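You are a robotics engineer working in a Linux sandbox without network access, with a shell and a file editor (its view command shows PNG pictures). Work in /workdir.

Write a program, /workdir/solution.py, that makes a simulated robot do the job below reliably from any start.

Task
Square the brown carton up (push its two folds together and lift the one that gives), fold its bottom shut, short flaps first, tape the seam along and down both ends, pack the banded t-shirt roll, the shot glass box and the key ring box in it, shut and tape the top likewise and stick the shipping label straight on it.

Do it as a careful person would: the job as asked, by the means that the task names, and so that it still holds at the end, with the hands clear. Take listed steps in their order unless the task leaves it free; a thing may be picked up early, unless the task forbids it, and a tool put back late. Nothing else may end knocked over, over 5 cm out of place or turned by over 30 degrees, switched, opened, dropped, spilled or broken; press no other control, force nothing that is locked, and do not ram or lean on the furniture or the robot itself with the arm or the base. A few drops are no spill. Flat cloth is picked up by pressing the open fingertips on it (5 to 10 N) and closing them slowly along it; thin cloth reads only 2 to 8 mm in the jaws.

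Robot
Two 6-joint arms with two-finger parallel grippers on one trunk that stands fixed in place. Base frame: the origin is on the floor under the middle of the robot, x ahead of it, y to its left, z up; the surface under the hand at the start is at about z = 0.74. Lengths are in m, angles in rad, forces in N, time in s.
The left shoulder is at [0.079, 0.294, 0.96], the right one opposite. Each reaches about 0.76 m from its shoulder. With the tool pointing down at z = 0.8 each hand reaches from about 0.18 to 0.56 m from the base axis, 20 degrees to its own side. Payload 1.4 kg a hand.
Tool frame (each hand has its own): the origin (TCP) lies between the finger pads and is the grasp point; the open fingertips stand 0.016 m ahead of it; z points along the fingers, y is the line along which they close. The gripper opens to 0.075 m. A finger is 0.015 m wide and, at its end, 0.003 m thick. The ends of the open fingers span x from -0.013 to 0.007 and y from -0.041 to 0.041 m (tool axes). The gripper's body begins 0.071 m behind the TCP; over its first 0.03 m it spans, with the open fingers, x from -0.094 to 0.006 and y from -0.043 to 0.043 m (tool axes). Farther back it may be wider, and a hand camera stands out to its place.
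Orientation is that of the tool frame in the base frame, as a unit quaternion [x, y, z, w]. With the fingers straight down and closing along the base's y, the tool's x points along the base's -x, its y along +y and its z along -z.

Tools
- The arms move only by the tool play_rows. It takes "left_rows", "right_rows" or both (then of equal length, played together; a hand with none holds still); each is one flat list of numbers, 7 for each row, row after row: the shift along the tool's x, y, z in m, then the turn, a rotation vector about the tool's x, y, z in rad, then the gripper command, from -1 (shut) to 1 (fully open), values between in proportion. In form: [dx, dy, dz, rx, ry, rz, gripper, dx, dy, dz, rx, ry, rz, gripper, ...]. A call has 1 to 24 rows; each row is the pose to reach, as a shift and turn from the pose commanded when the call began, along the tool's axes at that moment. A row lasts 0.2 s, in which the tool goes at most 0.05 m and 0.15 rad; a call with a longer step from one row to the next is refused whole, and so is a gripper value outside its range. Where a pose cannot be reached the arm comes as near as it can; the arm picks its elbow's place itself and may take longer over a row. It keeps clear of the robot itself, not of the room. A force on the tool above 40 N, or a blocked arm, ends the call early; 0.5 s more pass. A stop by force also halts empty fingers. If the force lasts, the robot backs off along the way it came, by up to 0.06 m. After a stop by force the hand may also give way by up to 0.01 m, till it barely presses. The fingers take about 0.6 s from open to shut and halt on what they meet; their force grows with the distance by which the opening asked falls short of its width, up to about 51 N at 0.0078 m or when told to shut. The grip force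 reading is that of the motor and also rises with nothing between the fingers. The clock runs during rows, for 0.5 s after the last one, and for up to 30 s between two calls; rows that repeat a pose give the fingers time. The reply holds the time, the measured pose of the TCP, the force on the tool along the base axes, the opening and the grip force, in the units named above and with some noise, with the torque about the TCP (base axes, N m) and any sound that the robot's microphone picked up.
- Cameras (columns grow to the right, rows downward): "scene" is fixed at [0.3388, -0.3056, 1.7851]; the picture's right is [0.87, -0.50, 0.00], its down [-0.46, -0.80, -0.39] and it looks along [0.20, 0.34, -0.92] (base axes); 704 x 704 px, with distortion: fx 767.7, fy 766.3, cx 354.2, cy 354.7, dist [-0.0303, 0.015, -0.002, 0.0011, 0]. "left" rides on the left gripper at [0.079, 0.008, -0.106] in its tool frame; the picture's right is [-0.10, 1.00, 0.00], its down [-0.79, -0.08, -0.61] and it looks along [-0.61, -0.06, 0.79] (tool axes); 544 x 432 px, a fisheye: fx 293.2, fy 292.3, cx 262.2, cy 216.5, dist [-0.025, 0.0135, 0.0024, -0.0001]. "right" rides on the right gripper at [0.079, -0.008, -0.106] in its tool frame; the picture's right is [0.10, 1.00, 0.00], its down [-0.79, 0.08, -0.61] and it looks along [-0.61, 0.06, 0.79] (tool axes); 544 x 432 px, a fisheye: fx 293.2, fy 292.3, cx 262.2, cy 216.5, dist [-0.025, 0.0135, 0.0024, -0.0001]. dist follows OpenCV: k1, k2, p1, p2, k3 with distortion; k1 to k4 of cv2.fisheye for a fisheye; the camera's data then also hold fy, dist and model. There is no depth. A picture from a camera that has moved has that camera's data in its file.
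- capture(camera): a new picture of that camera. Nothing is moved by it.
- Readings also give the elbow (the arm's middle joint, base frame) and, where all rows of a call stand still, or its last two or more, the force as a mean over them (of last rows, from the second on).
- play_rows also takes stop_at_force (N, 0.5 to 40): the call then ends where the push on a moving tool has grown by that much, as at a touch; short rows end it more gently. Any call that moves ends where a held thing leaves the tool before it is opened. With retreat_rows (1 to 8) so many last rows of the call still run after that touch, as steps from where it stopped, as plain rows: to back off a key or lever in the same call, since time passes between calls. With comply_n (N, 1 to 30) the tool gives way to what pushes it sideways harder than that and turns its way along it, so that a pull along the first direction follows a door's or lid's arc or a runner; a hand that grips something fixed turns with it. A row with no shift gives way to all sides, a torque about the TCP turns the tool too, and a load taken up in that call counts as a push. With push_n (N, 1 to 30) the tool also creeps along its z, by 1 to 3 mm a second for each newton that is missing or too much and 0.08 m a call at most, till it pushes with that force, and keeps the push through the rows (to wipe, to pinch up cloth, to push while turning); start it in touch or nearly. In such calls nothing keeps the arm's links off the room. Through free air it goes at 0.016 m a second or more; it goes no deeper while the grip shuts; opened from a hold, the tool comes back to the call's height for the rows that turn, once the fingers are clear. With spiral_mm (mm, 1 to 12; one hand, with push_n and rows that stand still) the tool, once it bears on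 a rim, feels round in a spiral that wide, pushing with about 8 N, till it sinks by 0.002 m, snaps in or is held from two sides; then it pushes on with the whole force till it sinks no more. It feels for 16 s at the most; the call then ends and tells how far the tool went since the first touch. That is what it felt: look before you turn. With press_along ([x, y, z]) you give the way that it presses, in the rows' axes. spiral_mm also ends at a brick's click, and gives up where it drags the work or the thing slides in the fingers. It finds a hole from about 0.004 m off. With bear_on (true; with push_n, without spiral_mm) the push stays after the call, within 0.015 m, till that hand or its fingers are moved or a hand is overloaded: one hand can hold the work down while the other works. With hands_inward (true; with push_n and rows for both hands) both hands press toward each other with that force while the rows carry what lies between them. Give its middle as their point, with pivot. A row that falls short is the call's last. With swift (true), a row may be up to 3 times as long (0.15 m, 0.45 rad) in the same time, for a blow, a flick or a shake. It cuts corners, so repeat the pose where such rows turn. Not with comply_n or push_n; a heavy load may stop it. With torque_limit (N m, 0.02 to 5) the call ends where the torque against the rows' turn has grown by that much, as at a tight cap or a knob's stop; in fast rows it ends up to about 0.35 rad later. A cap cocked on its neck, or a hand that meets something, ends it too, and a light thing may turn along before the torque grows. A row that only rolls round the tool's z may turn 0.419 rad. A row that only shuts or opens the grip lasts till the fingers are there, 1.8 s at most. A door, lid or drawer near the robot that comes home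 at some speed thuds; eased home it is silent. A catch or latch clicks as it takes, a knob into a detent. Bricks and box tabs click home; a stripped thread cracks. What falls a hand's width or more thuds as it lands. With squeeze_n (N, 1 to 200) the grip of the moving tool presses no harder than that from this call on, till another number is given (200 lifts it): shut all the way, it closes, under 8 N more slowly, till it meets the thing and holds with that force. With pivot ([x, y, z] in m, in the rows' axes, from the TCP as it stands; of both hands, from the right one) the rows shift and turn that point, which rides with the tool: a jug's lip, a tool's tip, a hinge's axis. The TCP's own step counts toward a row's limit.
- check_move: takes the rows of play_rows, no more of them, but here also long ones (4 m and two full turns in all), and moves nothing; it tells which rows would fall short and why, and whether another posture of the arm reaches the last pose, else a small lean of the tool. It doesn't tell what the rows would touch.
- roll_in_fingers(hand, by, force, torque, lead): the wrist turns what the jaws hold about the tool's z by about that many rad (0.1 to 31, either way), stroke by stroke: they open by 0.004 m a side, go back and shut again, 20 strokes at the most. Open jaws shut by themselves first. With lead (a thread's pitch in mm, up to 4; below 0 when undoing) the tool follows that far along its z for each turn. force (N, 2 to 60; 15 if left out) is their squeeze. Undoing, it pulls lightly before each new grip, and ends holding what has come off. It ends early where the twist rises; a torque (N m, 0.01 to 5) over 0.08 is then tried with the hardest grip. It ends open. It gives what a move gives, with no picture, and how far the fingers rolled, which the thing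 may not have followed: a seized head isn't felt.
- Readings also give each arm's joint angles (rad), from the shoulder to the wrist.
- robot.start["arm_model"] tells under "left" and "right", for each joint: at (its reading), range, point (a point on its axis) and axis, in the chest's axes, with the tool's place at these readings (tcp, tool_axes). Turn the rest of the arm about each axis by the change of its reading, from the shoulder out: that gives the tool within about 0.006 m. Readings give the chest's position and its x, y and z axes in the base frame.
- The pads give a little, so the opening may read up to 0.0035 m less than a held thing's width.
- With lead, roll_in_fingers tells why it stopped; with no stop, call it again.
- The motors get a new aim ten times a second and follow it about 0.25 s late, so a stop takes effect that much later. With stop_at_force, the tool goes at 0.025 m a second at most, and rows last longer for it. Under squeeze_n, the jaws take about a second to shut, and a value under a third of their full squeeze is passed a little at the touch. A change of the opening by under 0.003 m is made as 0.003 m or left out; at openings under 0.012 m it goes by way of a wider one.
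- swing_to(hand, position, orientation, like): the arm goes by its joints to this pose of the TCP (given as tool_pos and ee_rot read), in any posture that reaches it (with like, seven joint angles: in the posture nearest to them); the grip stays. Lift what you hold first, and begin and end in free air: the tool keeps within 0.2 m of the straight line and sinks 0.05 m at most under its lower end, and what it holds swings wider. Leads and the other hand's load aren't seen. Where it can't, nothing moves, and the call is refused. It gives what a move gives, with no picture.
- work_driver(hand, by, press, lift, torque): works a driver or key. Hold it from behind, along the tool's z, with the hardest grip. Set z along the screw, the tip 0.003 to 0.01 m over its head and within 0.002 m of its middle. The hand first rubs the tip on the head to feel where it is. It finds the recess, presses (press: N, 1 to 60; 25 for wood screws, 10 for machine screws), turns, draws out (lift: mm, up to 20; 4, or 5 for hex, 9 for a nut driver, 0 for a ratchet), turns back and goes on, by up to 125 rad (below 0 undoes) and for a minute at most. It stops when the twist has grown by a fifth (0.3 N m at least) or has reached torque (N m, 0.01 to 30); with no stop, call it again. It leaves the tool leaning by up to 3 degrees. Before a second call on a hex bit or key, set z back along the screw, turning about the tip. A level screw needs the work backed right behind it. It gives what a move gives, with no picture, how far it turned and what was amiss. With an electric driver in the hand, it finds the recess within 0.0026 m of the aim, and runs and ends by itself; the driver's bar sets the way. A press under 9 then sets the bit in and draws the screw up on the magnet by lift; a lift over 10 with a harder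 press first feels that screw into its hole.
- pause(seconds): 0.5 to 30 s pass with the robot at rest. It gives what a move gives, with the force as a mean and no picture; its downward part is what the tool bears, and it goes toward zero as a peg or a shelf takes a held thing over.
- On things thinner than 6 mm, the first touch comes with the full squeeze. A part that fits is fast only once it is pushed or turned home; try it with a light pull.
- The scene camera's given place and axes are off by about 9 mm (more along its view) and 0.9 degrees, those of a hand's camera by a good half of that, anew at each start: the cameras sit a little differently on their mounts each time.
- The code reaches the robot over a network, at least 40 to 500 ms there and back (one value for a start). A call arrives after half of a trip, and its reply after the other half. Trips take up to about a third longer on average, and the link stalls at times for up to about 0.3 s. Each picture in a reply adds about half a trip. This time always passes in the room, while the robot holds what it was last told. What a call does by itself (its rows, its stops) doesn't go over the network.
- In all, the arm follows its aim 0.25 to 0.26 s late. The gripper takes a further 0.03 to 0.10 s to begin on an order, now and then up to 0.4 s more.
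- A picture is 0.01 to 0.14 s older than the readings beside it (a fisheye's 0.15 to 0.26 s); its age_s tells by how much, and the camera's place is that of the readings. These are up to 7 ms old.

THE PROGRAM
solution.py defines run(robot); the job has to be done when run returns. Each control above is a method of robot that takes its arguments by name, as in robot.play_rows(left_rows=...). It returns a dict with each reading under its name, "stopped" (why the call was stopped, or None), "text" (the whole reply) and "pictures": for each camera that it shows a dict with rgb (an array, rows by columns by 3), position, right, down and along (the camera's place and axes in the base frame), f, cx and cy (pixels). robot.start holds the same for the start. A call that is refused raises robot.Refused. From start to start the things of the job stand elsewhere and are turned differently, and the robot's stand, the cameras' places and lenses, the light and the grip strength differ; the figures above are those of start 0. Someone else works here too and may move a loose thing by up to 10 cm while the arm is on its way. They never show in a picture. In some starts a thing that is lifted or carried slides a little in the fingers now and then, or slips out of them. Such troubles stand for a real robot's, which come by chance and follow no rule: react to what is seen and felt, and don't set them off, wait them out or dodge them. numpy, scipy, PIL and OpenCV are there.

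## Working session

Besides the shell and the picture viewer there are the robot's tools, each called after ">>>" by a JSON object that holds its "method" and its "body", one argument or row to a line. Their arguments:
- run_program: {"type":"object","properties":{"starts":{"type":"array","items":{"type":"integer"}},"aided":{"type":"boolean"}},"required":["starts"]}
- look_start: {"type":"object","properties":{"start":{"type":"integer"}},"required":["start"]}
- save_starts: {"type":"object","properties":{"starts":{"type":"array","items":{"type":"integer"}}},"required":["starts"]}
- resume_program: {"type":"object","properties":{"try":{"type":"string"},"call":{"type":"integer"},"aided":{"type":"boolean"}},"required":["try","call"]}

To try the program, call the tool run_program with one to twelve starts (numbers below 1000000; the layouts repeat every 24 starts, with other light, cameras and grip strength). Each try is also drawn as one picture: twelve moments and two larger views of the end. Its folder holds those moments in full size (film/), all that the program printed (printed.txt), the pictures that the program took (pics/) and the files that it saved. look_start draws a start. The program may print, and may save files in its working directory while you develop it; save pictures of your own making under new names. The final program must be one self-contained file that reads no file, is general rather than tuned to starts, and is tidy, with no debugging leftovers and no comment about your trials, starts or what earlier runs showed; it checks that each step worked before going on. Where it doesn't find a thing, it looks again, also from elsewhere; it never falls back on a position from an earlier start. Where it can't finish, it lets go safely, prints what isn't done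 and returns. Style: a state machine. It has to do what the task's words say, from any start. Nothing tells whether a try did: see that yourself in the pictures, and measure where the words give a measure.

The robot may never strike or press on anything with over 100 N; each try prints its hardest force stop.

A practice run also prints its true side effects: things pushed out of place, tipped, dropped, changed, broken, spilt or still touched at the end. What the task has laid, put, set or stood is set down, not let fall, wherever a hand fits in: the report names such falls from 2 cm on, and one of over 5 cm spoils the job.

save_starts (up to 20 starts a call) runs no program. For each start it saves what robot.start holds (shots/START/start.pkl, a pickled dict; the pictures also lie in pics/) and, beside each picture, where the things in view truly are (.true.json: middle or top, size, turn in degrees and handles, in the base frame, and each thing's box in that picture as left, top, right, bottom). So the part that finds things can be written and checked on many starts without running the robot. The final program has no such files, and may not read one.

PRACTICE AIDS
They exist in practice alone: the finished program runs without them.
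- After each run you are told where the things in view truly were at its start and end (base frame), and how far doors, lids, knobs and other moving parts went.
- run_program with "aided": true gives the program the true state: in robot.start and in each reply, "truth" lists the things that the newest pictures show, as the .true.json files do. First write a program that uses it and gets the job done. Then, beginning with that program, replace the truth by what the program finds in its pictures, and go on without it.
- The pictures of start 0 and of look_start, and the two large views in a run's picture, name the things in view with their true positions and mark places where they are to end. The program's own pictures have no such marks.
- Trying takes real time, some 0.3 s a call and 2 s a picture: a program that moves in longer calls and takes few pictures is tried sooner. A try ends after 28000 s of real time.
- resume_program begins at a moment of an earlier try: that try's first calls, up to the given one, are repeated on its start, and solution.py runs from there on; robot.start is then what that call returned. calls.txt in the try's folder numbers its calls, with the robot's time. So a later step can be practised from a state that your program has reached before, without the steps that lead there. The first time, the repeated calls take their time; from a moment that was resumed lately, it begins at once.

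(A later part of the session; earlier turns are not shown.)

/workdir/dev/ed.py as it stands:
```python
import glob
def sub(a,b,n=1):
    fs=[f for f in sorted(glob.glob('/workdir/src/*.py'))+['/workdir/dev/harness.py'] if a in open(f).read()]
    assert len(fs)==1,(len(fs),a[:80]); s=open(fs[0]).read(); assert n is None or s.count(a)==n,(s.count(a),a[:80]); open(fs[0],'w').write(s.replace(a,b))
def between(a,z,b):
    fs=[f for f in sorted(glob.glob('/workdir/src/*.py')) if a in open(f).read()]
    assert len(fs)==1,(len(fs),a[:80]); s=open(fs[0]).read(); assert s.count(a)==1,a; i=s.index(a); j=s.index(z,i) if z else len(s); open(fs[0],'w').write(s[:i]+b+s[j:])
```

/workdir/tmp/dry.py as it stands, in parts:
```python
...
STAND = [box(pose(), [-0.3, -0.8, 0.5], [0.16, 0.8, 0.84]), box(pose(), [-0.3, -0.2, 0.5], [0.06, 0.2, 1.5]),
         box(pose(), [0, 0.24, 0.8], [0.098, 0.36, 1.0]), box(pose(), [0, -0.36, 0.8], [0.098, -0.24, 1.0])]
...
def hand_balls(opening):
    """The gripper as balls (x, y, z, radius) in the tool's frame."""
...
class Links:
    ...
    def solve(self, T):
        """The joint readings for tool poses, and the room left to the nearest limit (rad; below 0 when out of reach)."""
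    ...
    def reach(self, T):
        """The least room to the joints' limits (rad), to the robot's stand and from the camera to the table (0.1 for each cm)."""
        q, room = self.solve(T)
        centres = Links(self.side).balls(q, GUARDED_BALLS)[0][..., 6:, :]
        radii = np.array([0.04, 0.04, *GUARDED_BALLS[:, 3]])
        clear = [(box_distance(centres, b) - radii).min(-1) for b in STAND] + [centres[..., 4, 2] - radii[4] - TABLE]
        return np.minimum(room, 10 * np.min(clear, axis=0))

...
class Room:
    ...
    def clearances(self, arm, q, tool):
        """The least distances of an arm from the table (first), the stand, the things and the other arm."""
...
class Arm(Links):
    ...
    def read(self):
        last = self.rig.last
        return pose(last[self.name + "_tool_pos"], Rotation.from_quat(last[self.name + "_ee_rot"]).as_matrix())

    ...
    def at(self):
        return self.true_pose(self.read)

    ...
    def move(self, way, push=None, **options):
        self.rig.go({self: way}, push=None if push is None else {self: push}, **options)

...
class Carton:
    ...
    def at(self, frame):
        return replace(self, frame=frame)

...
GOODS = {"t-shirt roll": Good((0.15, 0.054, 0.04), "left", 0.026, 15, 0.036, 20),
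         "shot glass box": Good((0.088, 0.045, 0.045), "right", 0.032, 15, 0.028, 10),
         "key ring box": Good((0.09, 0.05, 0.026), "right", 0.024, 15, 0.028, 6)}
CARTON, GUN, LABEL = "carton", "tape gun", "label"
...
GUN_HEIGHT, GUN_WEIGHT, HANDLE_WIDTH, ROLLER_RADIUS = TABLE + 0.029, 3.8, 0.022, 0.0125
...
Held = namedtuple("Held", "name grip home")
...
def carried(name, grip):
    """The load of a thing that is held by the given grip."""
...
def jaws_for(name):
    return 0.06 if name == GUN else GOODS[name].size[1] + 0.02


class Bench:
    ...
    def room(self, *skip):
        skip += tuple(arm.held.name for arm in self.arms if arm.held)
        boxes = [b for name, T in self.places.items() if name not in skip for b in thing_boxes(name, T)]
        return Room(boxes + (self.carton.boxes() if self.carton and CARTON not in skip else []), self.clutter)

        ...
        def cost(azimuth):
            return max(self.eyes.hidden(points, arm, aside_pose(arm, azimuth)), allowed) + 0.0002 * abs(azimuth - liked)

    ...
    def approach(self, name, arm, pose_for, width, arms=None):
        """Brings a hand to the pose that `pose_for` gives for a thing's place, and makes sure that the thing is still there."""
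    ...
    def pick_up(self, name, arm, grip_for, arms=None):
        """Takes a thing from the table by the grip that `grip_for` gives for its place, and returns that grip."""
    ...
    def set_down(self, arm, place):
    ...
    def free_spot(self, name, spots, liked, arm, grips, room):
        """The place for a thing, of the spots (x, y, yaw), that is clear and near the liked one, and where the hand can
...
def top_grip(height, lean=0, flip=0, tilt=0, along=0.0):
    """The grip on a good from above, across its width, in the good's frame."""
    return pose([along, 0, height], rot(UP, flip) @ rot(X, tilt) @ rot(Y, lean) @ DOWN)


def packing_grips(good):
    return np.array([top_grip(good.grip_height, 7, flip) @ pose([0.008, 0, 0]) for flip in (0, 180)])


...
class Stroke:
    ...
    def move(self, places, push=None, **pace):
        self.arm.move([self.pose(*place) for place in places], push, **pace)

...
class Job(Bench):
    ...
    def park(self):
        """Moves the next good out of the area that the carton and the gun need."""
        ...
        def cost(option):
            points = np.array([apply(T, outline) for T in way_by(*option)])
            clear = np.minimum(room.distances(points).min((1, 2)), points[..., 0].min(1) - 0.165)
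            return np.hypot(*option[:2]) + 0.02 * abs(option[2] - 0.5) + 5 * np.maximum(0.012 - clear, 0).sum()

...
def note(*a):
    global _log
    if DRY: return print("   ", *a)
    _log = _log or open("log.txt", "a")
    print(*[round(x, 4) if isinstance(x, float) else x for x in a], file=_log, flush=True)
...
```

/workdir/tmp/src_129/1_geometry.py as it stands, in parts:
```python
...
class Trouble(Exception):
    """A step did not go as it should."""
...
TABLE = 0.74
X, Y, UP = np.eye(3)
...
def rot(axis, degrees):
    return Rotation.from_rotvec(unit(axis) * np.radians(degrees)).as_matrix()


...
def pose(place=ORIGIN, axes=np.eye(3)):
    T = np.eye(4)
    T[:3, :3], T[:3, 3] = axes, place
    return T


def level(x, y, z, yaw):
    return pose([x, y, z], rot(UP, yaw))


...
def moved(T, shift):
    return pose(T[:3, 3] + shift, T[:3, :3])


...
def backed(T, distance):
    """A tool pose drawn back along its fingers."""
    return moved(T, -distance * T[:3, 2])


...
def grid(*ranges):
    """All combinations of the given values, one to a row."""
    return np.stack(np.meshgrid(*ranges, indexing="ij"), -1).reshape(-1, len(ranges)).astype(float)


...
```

View /workdir/tmp/a.png

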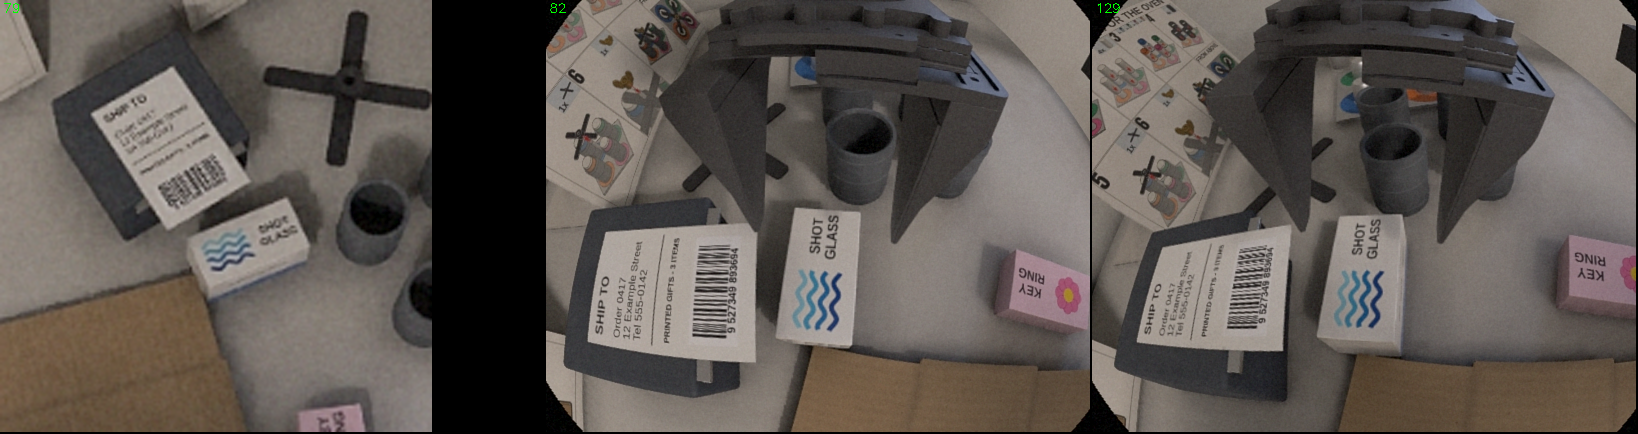

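```bash
cd /workdir; cat dev/dryall; for s in 0 1 2 5 7 9; do :; done; python3 - <<'E'
exec(open('/workdir/dev/ed.py').read())
between('def ease(arm','def find_way','''def clearance(arm, poses, room, tool):
    return room.clearances(arm, arm.solve(poses)[0], tool)[..., 1 + len(STAND):].min((-1, -2))


def ease(arm, poses, room, tool):
    """The room that an arm has at the worst of its poses: to its limits (rad), or to the things (0.1 at a touch, 0.15 for each cm)."""
    return np.minimum(arm.reach(poses).min(-1), 0.1 + 15 * clearance(arm, poses, room, tool))


def choose(arm, poses_for, options, room, tool, cost=lambda *option: 0.0):
    """The option whose poses are easiest, less its cost."""
    options = list(options)
    poses = np.array([poses_for(*option) for option in options])
    in_reach, overlap = arm.reach(poses).min(-1), np.maximum(-clearance(arm, poses, room, tool), 0)
    score = np.minimum(ease(arm, poses, room, tool), 0.35) + 5 * np.minimum(in_reach - 0.05, 0) - 20 * overlap
    best = int(np.argmax(score - [cost(*option) for option in options]))
    if overlap[best] > 0:
        note("overlap", round(overlap[best], 4), options[best], "was", options[int(np.argmax(score + 20 * overlap - [cost(*option) for option in options]))])
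    if in_reach[best] < 0:
        raise Trouble(f"the {arm.name} hand cannot reach")
    return options[best]


''')
between('    def pick_up(self','    def set_down','''    def pick_up(self, name, arm, grip_for, arms=None):
        """Takes a thing from the table by the grip that `grip_for` gives for its place. Tilted jaws turn it square to themselves."""
        width, squeeze = (HANDLE_WIDTH, 200) if name == GUN else (GOODS[name].size[1], GOODS[name].squeeze)
        place = self.approach(name, arm, lambda T: backed(T @ grip_for(T), 0.065), jaws_for(name), arms)
        grip = grip_for(place)
        arm.move(place @ grip, step=0.02)
        if arm.at[2, 3] - arm.goal[2, 3] > 0.012 or not 0.86 < arm.grip(0, squeeze) / width < 1.25:
            raise Trouble(f"the {name} is not in the jaws")
        tilt = rot(X, np.degrees(np.arctan(grip[2, 1] / grip[1, 1])))
        square = pose(grip[:3, 3], tilt.T @ grip[:3, :3])
        arm.held, arm.load = Held(name, square, place), carried(name, square)
        arm.move(place @ moved(grip, 0.06 * tilt @ UP), step=0.02)
        if arm.opening < width - 0.008:
            raise Trouble(f"the {name} has slipped out")

''')
between('        def grip_for(place):\n            def poses(*option):','    def park(self)','''        def awkwardness(lean, flip, tilt, along):
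            """After each miss this counts for less, and room for more."""
            return (0.004 * abs(lean) + 0.012 * abs(tilt) + 4 * abs(along)) / (1 + self.setbacks[self.task])

        def grip_for(place):
            def poses(*option):
                return [backed(place @ top_grip(good.grip_height, *option), back) for back in (0, 0.065)]

            options = itertools.product(range(-50, 51, 10), (0, 180), (0, -10, 10, -18, 18, -26, 26), (0, -0.022, 0.022))
            return top_grip(good.grip_height, *choose(arm, poses, options, self.room(name), hand_balls(jaws_for(name)), awkwardness))

        self.pick_up(name, arm, grip_for)
        spots = grid(np.arange(0.24, 0.62, 0.02), arm.side * np.arange(0.18, 0.6, 0.02), np.arange(-180, 180, 15))
        liked = level(0.27, arm.side * 0.32, TABLE, 0 if arm.held.grip[0, 0] < 0 else 180)
        self.set_down(arm, self.free_spot(name, spots, liked, arm, [[arm.held.grip], packing_grips(good)], room))

''')
E
grep -n "= self.pick_up" src/*.py; grep -n "def moved" -A3 src/1_geometry.py; cat dev/dry | head -30
```

```text
#!/bin/bash
cd /workdir; A=("$@"); H=$(( (${#A[@]}+1)/2 ))
timeout 570 dev/dryrun $X ${A[@]:0:$H} > tmp/o1.txt & sleep 1; timeout 570 dev/dryrun $X ${A[@]:$H} > tmp/o2.txt; wait
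cat tmp/o1.txt tmp/o2.txt | grep -v "cpu \|== END None" | cut -c1-150 | awk '{k=$1 $2 $3 $4; if($1=="start"){delete seen} if(!(k in seen))print; seen[k]=1}'
82:def moved(T, shift):
83-    return pose(T[:3, 3] + shift, T[:3, :3])
84-
85-
#!/usr/bin/env python3
import os,sys,traceback
os.makedirs('/workdir/tmp/dry',exist_ok=True); os.chdir('/workdir/tmp/dry')
exec(open('/workdir/solution.py').read()); DRY=True
log=print
class R:
    Refused=Exception; start={}
    def __init__(s): s.g=None
    def reply(s):
        d={'stopped':None,'text':'','time':0,'truth':[],'pictures':{'scene':None,'left':None,'right':None}}
        for h in HANDS:
            T=s.g.sent[h]; d.update({h+'_tool_pos':list(T[:3,3]),h+'_ee_rot':list(Rot.from_matrix(T[:3,:3]).as_quat()),h+'_force':[0,0,0],h+'_finger_gap':(s.g.grip[h]+1)*.0375})
        return d
    def __getattr__(s,k): return lambda **kw: s.reply()
Rig.at=lambda s,h: s.cmd[h]
r=R(); _d=dev_rig
def dev_rig(robot):
    r.g=_d(robot); return r.g
try: run(r)
except Abort: traceback.print_exc(limit=2)
os.system('rm -f /workdir/tmp/var_*')
```

```bash
cd /workdir; python3 - <<'E'
exec(open('/workdir/dev/ed.py').read())
between('    if overlap[best] > 0:','    if in_reach[best] < 0:','''    note("choose", options[best], overlap[best]) if overlap[best] > 0 else None
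''')
E
cat dev/dryrun | head -60; cat dev/final
```

```text
#!/usr/bin/env python3
# dryrun start... : runs the dev build against a robot that goes where it is told
import sys,json,pickle,glob,time
src="".join(open(f).read() for f in sorted(glob.glob('/workdir/src/*.py')))+open('/workdir/dev/harness.py').read()
open('/workdir/tmp/dry.py','w').write(src)
exec(compile(src,'/workdir/tmp/dry.py','exec')); DRY=True; MAX_TROUBLES=0
for a in sys.argv[1:]:
    if '=' in a: exec(a)
QUIET=globals().get('QUIET',True)
def note(*a):
    if not QUIET or str(a[0]).startswith(('!!','**','== END','Trace',*globals().get('SHOW',()))): print('   ',*a)
HANDS=('left','right')
class Fake:
    Refused=KeyError
    def __init__(s,n):
        s.start=pickle.load(open(f'/workdir/shots/{n}/start.pkl','rb')); s.state=dict(s.start); s.truth=[]; s.t=0
        for c in ('left','right','scene'): s.truth+=json.load(open(f'/workdir/shots/{n}/pics/000_{c}.true.json'))['things']
        s.T={h:pose(s.start[h+'_tool_pos'],Rotation.from_quat(s.start[h+'_ee_rot']).as_matrix()) for h in HANDS}
    def play_rows(s,**kw):
        for h in HANDS:
            if h+'_rows' in kw:
                r=np.reshape(kw[h+'_rows'],(-1,7)); s.T[h]=T=s.T[h]@pose(r[-1,:3],Rotation.from_rotvec(r[-1,3:6]).as_matrix())
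                gap=(r[-1,6]+1)*0.0375
                if gap==0:
                    f=sys._getframe()
                    while f and f.f_code.co_name!='pick_up': f=f.f_back
                    gap=f.f_locals['width'] if f else s.state[h+'_finger_gap'] if getattr(JOB,h).held else 0.0025
                s.state={**s.state,h+'_tool_pos':T[:3,3],h+'_ee_rot':Rotation.from_matrix(T[:3,:3]).as_quat(),h+'_finger_gap':gap}
        s.t+=0.2*len(r)+0.7
        return {**s.state,'text':'heard: rip rip','stopped':None,'time':s.t}
    def capture(s,camera): return {**s.state,'pictures':s.start['pictures'],'truth':s.truth,'time':s.t}
def dry_check(rig,paths):
    n=len(next(iter(paths.values()))); P={h:np.array(paths.get(h,[h.goal]*n)) for h in rig.arms}
    B={h:h.balls(h.solve(P[h])[0],h.tool) for h in rig.arms}; L,R=B.values()
    D=(np.linalg.norm(L[0][:,:,None]-R[0][:,None],axis=-1)-L[1][:,None]-R[1]); d=D.min()
    if d<-0.004: note('!!ARMS',JOB.state,where(),round(d,3),[int(i) for i in np.unravel_index(D.argmin(),D.shape)])
    if JOB.carton is None: return
    for h in paths:
        for name,T in JOB.places.items():
            c=min((box_distance(B[h][0],b)-B[h][1]).min() for b in thing_boxes(name,T))
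            g=sys._getframe(); mine=set()
            while g:
                if g.f_code.co_name in('pick_up','set_down'): mine.add(g.f_locals['name'])
                g=g.f_back
            if c<0.0 and name not in mine and not (JOB.state=='pack' and abs(T[2,3]-TABLE-2*BOARD)<1e-6) and not (h.held and h.held.name==name) and not (name==LABEL and JOB.state=='label'): note('!!HIT',JOB.state,where(),h.name,name,round(c,3))
        c=(Room([],JOB.clutter).distances(B[h][0])[...,0]-B[h][1]).min()
        if c<-0.002: note('!!CLUTTER',JOB.state,where(),h.name,round(c,3))
_p2=Rig.play
def _ideal(self,paths,pushes=None,**o):
    _p2(self,paths,pushes,**o)
    for a in paths:
        G=a.goal; f=sys._getframe()
        while f and f.f_code.co_name not in('up_near_end','down_far_end'): f=f.f_back
        if f and a.held:
            k=f.f_locals['self']; L=f.f_locals
            if f.f_code.co_name=='down_far_end':
                if L.get('s',0)>0.118: G=raised(G,-0.006)
            else:
                if a.push@k.along>3.9 and 'wall' not in L: G=moved(G,-0.011*k.along)
                if a.push[2]<-3.9 and 'beside_wall' not in L: G=raised(G,0.0065)
#!/usr/bin/env python3
# final -> release solution.py (src without the logging hooks)
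import glob,re,py_compile,ast,builtins
s="".join(open(f).read() for f in sorted(glob.glob('/workdir/src/*.py')))
s=re.sub(r'(?m)^ *(note|check)\(.*\)\n','',s).rstrip()+"\n"
assert not re.search(r'\b(note|check)\(',s)
open('/workdir/solution.py','w').write(s); py_compile.compile('/workdir/solution.py',doraise=True)
tree=ast.parse(s); loads={n.id for n in ast.walk(tree) if isinstance(n,ast.Name) and isinstance(n.ctx,ast.Load)}|{n.attr for n in ast.walk(tree) if isinstance(n,ast.Attribute) and isinstance(n.ctx,ast.Load)}
defs={n.id for n in ast.walk(tree) if isinstance(n,ast.Name) and isinstance(n.ctx,ast.Store)}|{n.name for n in ast.walk(tree) if isinstance(n,(ast.FunctionDef,ast.ClassDef))}|{a.asname or a.name for n in ast.walk(tree) if isinstance(n,(ast.Import,ast.ImportFrom)) for a in n.names}|{n.attr for n in ast.walk(tree) if isinstance(n,ast.Attribute) and isinstance(n.ctx,ast.Store)}
print(len(s.split("\n")),'lines; longest',max(map(len,s.split("\n"))),'; never read:',sorted(d for d in defs-loads if '"%s"'%d not in s))
for f in ast.walk(tree):
    if isinstance(f,ast.FunctionDef):
        st={n.id for n in ast.walk(f) if isinstance(n,ast.Name) and isinstance(n.ctx,ast.Store)}; ld={n.id for n in ast.walk(f) if isinstance(n,ast.Name) and isinstance(n.ctx,ast.Load)}
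        if st-ld-{'_'}: print('unused in',f.name,st-ld-{'_'})
```

```bash
cd /workdir; ls; ls src dev; cat src/2_arms.py
```

```text
__pycache__
dev
pics
runs
shots
solution.py
src
start0
tmp
x
dev:
build
cam.py
cmap
crop.py
dbg.py
dry
dryall
dryrun
e1.py
e10.py
e11.py
e12.py
e13.py
e14.py
e15.py
e16.py
e17.py
e18.py
e19.py
e2.py
e20.py
e21.py
e22.py
e23.py
e24.py
e25.py
e26.py
e27.py
e28.py
e29.py
e3.py
e30.py
e31.py
e32.py
e33.py
e34.py
e35.py
e36.py
e37.py
e38.py
e39.py
e4.py
e40.py
e41.py
e42.py
e43.py
e44.py
e5.py
e6.py
e7.py
e8.py
e9.py
ed.py
final
flaps.py
gun.py
harness.py
kin.py
last
layouts.pkl
lib.py
mk.sh
mont.py
off.py
pic
plan.py
rig.py
show
st
steps.py
tc.py
tcar.py
trec.py
tshots.py
vc
x_arm.py

src:
1_geometry.py
2_arms.py
3_things.py
4_camera.py
5_eyes.py
5_eyes_carton.py
6_calibration.py
7_bench.py
8_job.py
# -------------------------------------------------------------------------------------------------------------- arms

UPPER_ARM, FOREARM, FOREARM_BEND, WRIST = 0.264, np.hypot(0.245, 0.06), np.arctan2(0.06, 0.245), 0.074
WRIST_IN_TOOL = np.array([-0.044, 0.0, -0.1663])
FINGERTIP, CAMERA_IN_TOOL = np.array([0.0, 0.0, 0.016]), np.array([0.079, 0.0, -0.106])
DOWN = axes_zx(-UP, -X)
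WIDE_OPEN = 0.075
JOINT_LOW = np.array([-2.583, -1.536, 0.035, -1.536, 0.035, -2.059])
JOINT_HIGH = np.array([3.019, 2.059, 3.054, 1.536, 3.107, 2.059])
JOINT_STIFFNESS = np.array([80.0, 80.0, 80.0, 10.0, 10.0, 10.0])
GUARDED_BALLS = np.array([[-0.044, 0, -0.125, 0.071], [-0.044, 0, -0.085, 0.042], [0.085, 0, -0.11, 0.032], [0, 0.018, 0, 0.036],
                          [0, -0.018, 0, 0.036], [-0.02, 0.037, -0.055, 0.03], [-0.02, -0.037, -0.055, 0.03]])
GUARDED_ELBOW = 0.035
STAND = [box(pose(), [-0.3, -0.8, 0.5], [0.16, 0.8, 0.84]), box(pose(), [-0.3, -0.2, 0.5], [0.06, 0.2, 1.5]),
         box(pose(), [0, 0.24, 0.8], [0.098, 0.36, 1.0]), box(pose(), [0, -0.36, 0.8], [0.098, -0.24, 1.0])]
CLUTTER_TOP, TABLE_EDGE = TABLE + 0.075, 0.2
MAP_CORNER, MAP_CELL, MAP_SHAPE = np.array([0.1, -0.75]), 0.005, (160, 300)
NO_BALLS = np.zeros((0, 4))


def tip(place, axes, point=FINGERTIP):
    """The tool pose that has the given axes and puts a point of the tool, by default the shut fingertips, at a place."""
    return pose(np.asarray(place, float) - axes @ point, axes)


def hand_balls(opening):
    """The gripper as balls (x, y, z, radius) in the tool's frame."""
    w = opening / 2
    finger = np.array([[-0.003, w + 0.002, 0.006, 0.010], [-0.008, w + 0.004, -0.015, 0.014], [-0.028, w + 0.004, -0.018, 0.012],
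                       [-0.012, w + 0.007, -0.045, 0.018], [-0.047, w + 0.007, -0.047, 0.018],
                       [-0.018, w + 0.007, -0.078, 0.024], [-0.070, w + 0.007, -0.078, 0.024]])
    body = [[-0.044, 0, -0.088, 0.042], [-0.044, 0, -0.125, 0.055], [0.035, 0, -0.118, 0.018], [0.085, 0, -0.11, 0.03]]
    return np.vstack([finger, finger * [1, -1, 1, 1], body])


class Links:
    """An arm's geometry. The offsets are what its joints truly stand beyond their readings; the shift moves its base."""

    def __init__(self, side, offsets=np.zeros(6), shift=ORIGIN):
        self.side, self.offsets, self.base = side, offsets, np.array([0.06, 0.3 * side, 0.96]) + shift

    def forward(self, q):
        """The tool's poses and the places of shoulder, elbow, knuckle and wrist, for rows of joint readings."""
        s, q = self.side, q + self.offsets
        azimuth, pitch = -s * q[..., 0:1], q[..., 1:4].sum(-1, keepdims=True) - np.pi / 2
        yaw, roll = s * (q[..., 4:5] - np.pi / 2), -s * q[..., 5:6]
        out = np.concatenate([np.cos(azimuth), np.sin(azimuth), 0 * azimuth], -1)

        def leaning(angle):
            return np.sin(angle) * out + np.cos(angle) * UP

        shoulder = self.base + 0.02 * out
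        elbow = shoulder + UPPER_ARM * leaning(q[..., 1:2])
        knuckle = elbow + FOREARM * leaning(q[..., 1:2] + q[..., 2:3] - FOREARM_BEND)
        wrist = knuckle + WRIST * leaning(pitch + np.pi / 2)
        z = np.cos(yaw) * leaning(pitch + np.pi / 2) + np.sin(yaw) * np.cross(UP, out)
        x = -np.cos(roll) * leaning(pitch) - np.sin(roll) * np.cross(z, leaning(pitch))
        T = np.zeros(q.shape[:-1] + (4, 4))
        T[..., :3, :3] = np.stack([x, np.cross(z, x), z], -1)
        T[..., :3, 3] = wrist - T[..., :3, :3] @ WRIST_IN_TOOL
        T[..., 3, 3] = 1
        return T, (shoulder, elbow, knuckle, wrist)

    def solve(self, T):
        """The joint readings for tool poses, and the room left to the nearest limit (rad; below 0 when out of reach)."""
        s, T = self.side, np.asarray(T)
        x, z = T[..., :3, 0], T[..., :3, 2]
        wrist = T[..., :3, 3] + T[..., :3, :3] @ WRIST_IN_TOOL - self.base
        azimuth = np.arctan2(wrist[..., 1], wrist[..., 0])
        out = np.stack([np.cos(azimuth), np.sin(azimuth), 0 * azimuth], -1)
        yaw = np.arcsin(np.clip((z * np.cross(UP, out)).sum(-1), -1, 1))
        pitch = (np.arctan2(-z[..., 2], (z * out).sum(-1)) + 1.6) % (2 * np.pi) - 1.6
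        under = -np.sin(pitch)[..., None] * out - np.cos(pitch)[..., None] * UP
        r, h = (wrist * out).sum(-1) - 0.02 - WRIST * np.cos(pitch), wrist[..., 2] + WRIST * np.sin(pitch)
        far = np.hypot(r, h)
        bend = np.arccos(np.clip((far ** 2 - UPPER_ARM ** 2 - FOREARM ** 2) / (2 * UPPER_ARM * FOREARM), -1, 1))
        lift = np.arctan2(r, h) - np.arctan2(FOREARM * np.sin(bend), UPPER_ARM + FOREARM * np.cos(bend))
        elbow = bend + FOREARM_BEND
        roll = np.arctan2((np.cross(under, x) * z).sum(-1), (under * x).sum(-1))
        q = np.stack([-s * azimuth, lift, elbow, pitch - lift - elbow + np.pi / 2, np.pi / 2 + s * yaw, -s * roll], -1) - self.offsets
        return q, np.minimum(np.minimum(q - JOINT_LOW, JOINT_HIGH - q).min(-1), 12 * (UPPER_ARM + FOREARM - far))

    def true_pose(self, read):
        """Where the tool is when the robot reads it at a pose."""
        return self.forward(Links(self.side).solve(read)[0])[0]

    def balls(self, q, tool):
        """The centres and radii of the balls that stand for the arm: six up to the knuckle, knuckle, wrist, then the tool's."""
        T, (shoulder, elbow, knuckle, wrist) = self.forward(q)
        links = [(shoulder + elbow) / 2] + [elbow + t * (knuckle - elbow) for t in (0, 0.2, 0.4, 0.6, 0.8, 1)] + [wrist]
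        held = tool[:, :3] @ np.swapaxes(T[..., :3, :3], -1, -2) + T[..., None, :3, 3]
        return np.concatenate([np.stack(links, -2), held], -2), np.array([0.05, 0.05, 0.04, 0.04, 0.04, 0.04, 0.06, 0.06, *tool[:, 3]])

    def reach(self, T):
        """The least room to the joints' limits (rad), to the robot's stand and from the camera to the table (0.1 for each cm)."""
        q, room = self.solve(T)
        centres = Links(self.side).balls(q, GUARDED_BALLS)[0][..., 6:, :]
        radii = np.array([0.04, 0.04, *GUARDED_BALLS[:, 3]])
        clear = [(box_distance(centres, b) - radii).min(-1) for b in STAND] + [centres[..., 4, 2] - radii[4] - TABLE]
        return np.minimum(room, 10 * np.min(clear, axis=0))

    def bearing(self, place):
        return float(np.degrees(np.arctan2(place[1] - self.base[1], place[0] - self.base[0])))


@dataclass
class Room:
    """What an arm has to keep clear of: boxes, a map of the distances to the clutter on the table, and the other arm."""
    boxes: list
    clutter: np.ndarray
    other_arm: tuple = None

    def distances(self, points):
        """The distances of points from the clutter and from each box."""
        cell = np.clip(np.round((points[..., :2] - MAP_CORNER) / MAP_CELL).astype(int), 0, np.array(MAP_SHAPE) - 1)
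        clutter = np.hypot(self.clutter[cell[..., 0], cell[..., 1]], np.maximum(points[..., 2] - CLUTTER_TOP, 0))
        return np.stack([clutter] + [box_distance(points, b) for b in self.boxes], -1)

    def clearances(self, arm, q, tool):
        """The least distances of an arm from the table (first), the stand, the things and the other arm."""
        centres, radii = arm.balls(q, tool)
        lower, sizes = centres[..., 4:, :], radii[4:]
        least = [(lower[..., 2] - sizes).min(-1) - TABLE] + [(box_distance(lower[..., 2:, :], b) - sizes[2:]).min(-1) for b in STAND]
        least += list(np.moveaxis((self.distances(lower) - sizes[:, None]).min(-2), -1, 0))
        if self.other_arm is not None:
            others, other_radii = self.other_arm
            square = (centres ** 2).sum(-1)[..., None] + (others ** 2).sum(-1) - 2 * centres @ others.T
            least.append((np.sqrt(np.maximum(square, 0)) - radii[:, None] - other_radii).min((-1, -2)))
        return np.stack(least, -1)


def clearance(arm, poses, room, tool):
    return room.clearances(arm, arm.solve(poses)[0], tool)[..., 1 + len(STAND):].min((-1, -2))


def ease(arm, poses, room, tool):
    """The room that an arm has at the worst of its poses: to its limits (rad), or to the things (0.1 at a touch, 0.15 for each cm)."""
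    return np.minimum(arm.reach(poses).min(-1), 0.1 + 15 * clearance(arm, poses, room, tool))


def choose(arm, poses_for, options, room, tool, cost=lambda *option: 0.0):
    """The option whose poses are easiest, less its cost."""
    options = list(options)
    poses = np.array([poses_for(*option) for option in options])
    in_reach, overlap = arm.reach(poses).min(-1), np.maximum(-clearance(arm, poses, room, tool), 0)
    score = np.minimum(ease(arm, poses, room, tool), 0.35) + 5 * np.minimum(in_reach - 0.05, 0) - 20 * overlap
    best = int(np.argmax(score - [cost(*option) for option in options]))
    note("choose", options[best], overlap[best]) if overlap[best] > 0 else None
    if in_reach[best] < 0:
        raise Trouble(f"the {arm.name} hand cannot reach")
    return options[best]


def find_way(arm, start, goal, tool, room, margin):
    """Rows of joint angles that lead from start to goal round the obstacles, and how far they cut into the margin."""
    ends = arm.solve([start, goal])[0]
    tight = np.minimum(room.clearances(arm, ends, tool), margin)
    end_balls = arm.balls(ends, tool)[0]
    t = np.linspace(0, 1, 12, endpoint=False)[:, None]

    def lay(vias):
        knots = [np.broadcast_to(ends[0], vias[:, 0].shape), *np.swapaxes(vias, 0, 1), np.broadcast_to(ends[1], vias[:, 0].shape)]
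        return np.concatenate([a[:, None] + t * (b - a)[:, None] for a, b in zip(knots, knots[1:])] + [knots[-1][:, None]], 1)

    def judge(vias):
        q = lay(vias)
        centres = arm.balls(q, tool)[0]
        away = [np.linalg.norm(centres - balls, axis=-1).max(-1)[..., None] for balls in end_balls]
        wanted = np.minimum(margin, np.minimum(*[clear + 0.12 * d for clear, d in zip(tight, away)]))
        cut = np.maximum(wanted - room.clearances(arm, q, tool), 0).max(-1)
        outward = np.stack([np.cos(q[..., 0]), -arm.side * np.sin(q[..., 0])], -1)
        cut = np.maximum(cut, 0.07 - ((centres[..., 7, :2] - arm.base[:2]) * outward).sum(-1))
        steps = np.linalg.norm(np.diff(centres, axis=1), axis=-1).max(-1)
        carried_high = 3 * (arm.load.weight > 0) * centres[..., -1, 2].max(1)
        return steps.sum(1) + 2 * (steps ** 2).sum(1) + carried_high + 60 * cut.max(1) + 10 * cut.sum(1), cut.max(1)

    def limited(vias):
        return np.clip(vias, np.maximum(JOINT_LOW + 0.06, [-9, -9, 0.55, -9, -9, -9]), JOINT_HIGH - 0.06)

    seeds = [[ends[0] + k / 4 * (ends[1] - ends[0]) for k in (1, 2, 3)]]
    for back, height in ((0.0, 0.05), (0.0, 0.12), (0.05, 0.03), (0.06, 0.1)):
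        first, last = arm.solve([raised(backed(T, back), height) for T in (start, goal)])[0]
        seeds += [limited(np.array([first, (first + last) / 2 - [0, lift, 0, -lift, 0, 0], last])) for lift in (0, 0.3)]
    seeds, dice, found = np.array(seeds), np.random.default_rng(0), []
    costs, cuts = judge(seeds)
    for i in np.argsort(costs)[:3]:
        best, cost, cut = seeds[i], costs[i], cuts[i]
        for rounds in range(35):
            if cut < 0.002 and (i == 0 or rounds > 10):
                break
            noise = dice.choice([0.03, 0.08, 0.2, 0.5], (32, 1, 1)) * (dice.normal(size=(32, 1, 6)) + dice.normal(size=(32, 3, 6)))
            tries = limited(best + noise * (dice.random((32, 3, 1)) < 0.6))
            new_costs, new_cuts = judge(tries)
            k = int(np.argmin(new_costs))
            if new_costs[k] < cost:
                best, cost, cut = tries[k], new_costs[k], new_cuts[k]
        found.append((cut, best))
        if cut < 0.3 * margin:
            break
    cut, best = min(found, key=lambda way: way[0])
    return lay(best[None])[0], cut


def thinned(poses, step=0.04, turn=7.5):
    """The same way in as few rows as the limits of a row allow."""
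    fine = [poses[0]]
    for A, B in zip(poses, poses[1:]):
        d, a = apart(A, B)
        n = int(5 * max(d / step, a / turn)) + 1
        fine += [blend(A, B, (i + 1) / n) for i in range(n)]
    rows = [fine[0]]
    for T, following in zip(fine[1:], fine[2:]):
        if not near(rows[-1], following, step, turn):
            rows.append(T)
    return rows[1:] + [fine[-1]]


Load = namedtuple("Load", "balls weight middle point", defaults=(NO_BALLS, 0.0, FINGERTIP, FINGERTIP))
Load.__doc__ = "What a hand holds, in the tool's frame: its shape, weight, centre of mass and the point that does the pushing."


class Arm(Links):
    """An arm that is moved by true tool poses in the base frame, with its give under loads and pushes allowed for."""

    def __init__(self, rig, name, side):
        super().__init__(side)
        self.rig, self.name, self.other, self.load, self.held = rig, name, None, Load(), None
        self.jaws, self.sent, self.goal, self.push = self.opening, self.read, self.at, ORIGIN

    def take_aim(self):
        """Gives the arm its aim as a pose rather than a step, since a stopped call leaves it unknown."""
        try:
            self.rig.last = self.rig.robot.swing_to(hand=self.name, position=self.sent[:3, 3].tolist(), like=list(self.rig.last[self.name + "_joint angles"]),
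                                                    orientation=Rotation.from_matrix(self.sent[:3, :3]).as_quat().tolist())
        except self.rig.robot.Refused:
            self.sent, self.goal, self.push = self.read, self.at, ORIGIN

    def adopt(self, links):
        self.offsets, self.base = links.offsets, links.base
        self.goal = self.true_pose(self.sent)

    @property
    def read(self):
        last = self.rig.last
        return pose(last[self.name + "_tool_pos"], Rotation.from_quat(last[self.name + "_ee_rot"]).as_matrix())

    @property
    def at(self):
        return self.true_pose(self.read)

    @property
    def opening(self):
        return self.rig.last[self.name + "_finger_gap"]

    @property
    def pinching(self):
        """Whether the shut jaws have card between them, and are not prised open by it."""
        return 0.0012 < self.opening < 0.014

    @property
    def miss(self):
        return apart(self.at, self.goal)[0]

    @property
    def tool(self):
        return np.vstack([hand_balls(max(self.opening, self.jaws)), self.load.balls])

    def shape(self, T=None):
        return self.balls(self.solve(self.at if T is None else T)[0], self.tool)

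    def aim(self, T, push):
        """The pose to ask for so that the tool is at T while it bears its load and exerts the push."""
        q, load = self.solve(T)[0], self.load
        nearby = self.forward(q + np.vstack([np.zeros(6), 1e-5 * np.eye(6)]))[0]
        work = (nearby @ [*load.middle, 1])[:, 2] * load.weight + (nearby @ [*load.point, 1])[:, :3] @ push
        return Links(self.side).forward(q + (work[1:] - work[0]) / 1e-5 / JOINT_STIFFNESS)[0]

    def move(self, way, push=None, **options):
        self.rig.go({self: way}, push=None if push is None else {self: push}, **options)

    def grip(self, width, squeeze=200):
        """Sets the jaws and returns the opening that they come to. A springy thing may halt the call; it is then repeated."""
        goal, self.jaws = self.goal, width
        try:
            self.move(goal, hold=4, squeeze_n=squeeze)
        except Trouble:
            self.move(goal, hold=3, squeeze_n=squeeze)
        return self.opening

    def settle(self, goal, rounds=1):
        """Takes out what friction and load have left between the tool and a place."""
        for _ in range(rounds):
            miss = goal[:3, 3] - self.at[:3, 3]
            if np.linalg.norm(miss) > 0.0015:
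                self.move(moved(self.goal, np.clip(miss, -0.015, 0.015)), step=0.006)

    def travel(self, goal, room, width=None, margin=0.02):
        """Sets the jaws and goes to a pose through free air."""
        if self.reach(goal) < -0.02:
            raise Trouble(f"the {self.name} hand cannot reach")
        if width is not None and width != self.jaws:
            self.jaws = width
            self.move(self.goal, ORIGIN)
        centres, radii = self.other.shape()
        radii[1:4] += GUARDED_ELBOW
        q, cut = find_way(self, self.goal, goal, self.tool, replace(room, other_arm=(centres, radii)), margin)
        if cut > 0.8 * margin:
            raise Trouble(f"the {self.name} arm finds no free way")
        self.push = ORIGIN
        self.rig.play({self: thinned([self.goal, *self.forward(q[1:-1])[0], goal]) + [goal]})


class Rig:
    """The link to the robot, which plays the moves of one arm or of both."""

    def __init__(self, robot):
        self.robot, self.last, self.sounds = robot, robot.start, []
        self.arms = left, right = Arm(self, "left", 1.0), Arm(self, "right", -1.0)
        left.other, right.other = right, left

    def play(self, paths, pushes=None, **options):
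        """Plays equally long lists of poses, one for each arm that moves."""
        count = len(next(iter(paths.values())))
        pushes = pushes or {arm: [arm.push] * count for arm in paths}
        table, before = [], {arm: arm.sent for arm in paths}
        for k in range(count):
            aims = {arm: arm.aim(paths[arm][k], pushes[arm][k]) for arm in paths}
            n = int(max(max(d / 0.049, a / 8.45) for d, a in (apart(before[arm], aims[arm]) for arm in paths))) + 1
            table += [{arm: blend(before[arm], aims[arm], (i + 1) / n) for arm in paths} for i in range(n)]
            before = aims
        for part in np.array_split(np.arange(len(table)), -(-len(table) // 24)):
            rows = {}
            for arm in paths:
                grip = np.clip(2 * arm.jaws / WIDE_OPEN - 1, -1, 1)
                steps = [inv(arm.sent) @ table[k][arm] for k in part]
                rows[arm.name + "_rows"] = [round(float(v), 6) for D in steps
                                            for v in (*D[:3, 3], *Rotation.from_matrix(D[:3, :3]).as_rotvec(), grip)]
            try:
                self.last = self.robot.play_rows(**rows, **options)
            except self.robot.Refused as refusal:
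                raise Trouble(f"a move was refused: {refusal}") from None
            self.sounds += re.findall(r"\w+", " ".join(re.findall(r"heard: (.*)", self.last["text"])))
            for arm in paths:
                arm.sent, arm.goal, arm.push = table[part[-1]][arm], paths[arm][-1], pushes[arm][-1]
            if trouble := self.last["stopped"] or ("out of reach" in self.last["text"] and "a pose was out of reach"):
                for arm in paths:
                    arm.sent, arm.goal, arm.push = arm.aim(arm.at, ORIGIN), arm.at, ORIGIN
                for arm in self.arms:
                    arm.take_aim()
                raise Trouble(trouble)

    def go(self, ways, step=0.04, turn=8.0, hold=0, push=None, **options):
        """Moves arms together through their poses, by at most `step` and `turn` a row, and adds `hold` rows at rest.

        `push` gives for an arm the force to exert at each of its poses, or one force for all; it stays until changed."""
        push = push or {}
        ways = {arm: np.reshape(ways.get(arm, arm.goal), (-1, 4, 4)) for arm in self.arms if arm in ways or arm in push}
        legs = max(len(way) for way in ways.values())
        ways = {arm: [arm.goal, *way, *[way[-1]] * (legs - len(way))] for arm, way in ways.items()}
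        forces = {arm: [arm.push, *np.broadcast_to(push.get(arm, arm.push), (legs, 3))] for arm in ways}
        paths, pushes = {arm: [] for arm in ways}, {arm: [] for arm in ways}
        for k in range(legs):
            gaps = [apart(way[k], way[k + 1]) for way in ways.values()]
            change = max(np.linalg.norm(f[k + 1] - f[k]) for f in forces.values())
            n = max(1, int(np.ceil(max(change / 3, *(max(d / step, a / turn) for d, a in gaps)) - 1e-6)))
            shares = [(i + 1) / n for i in range(n)] + [1.0] * (hold if k == legs - 1 else 0)
            for arm, way in ways.items():
                paths[arm] += [blend(way[k], way[k + 1], t) for t in shares]
                pushes[arm] += [forces[arm][k] + t * (forces[arm][k + 1] - forces[arm][k]) for t in shares]
        self.play(paths, pushes, **options)

    def picture(self, camera):
        return self.robot.capture(camera=camera)["pictures"][camera]
```

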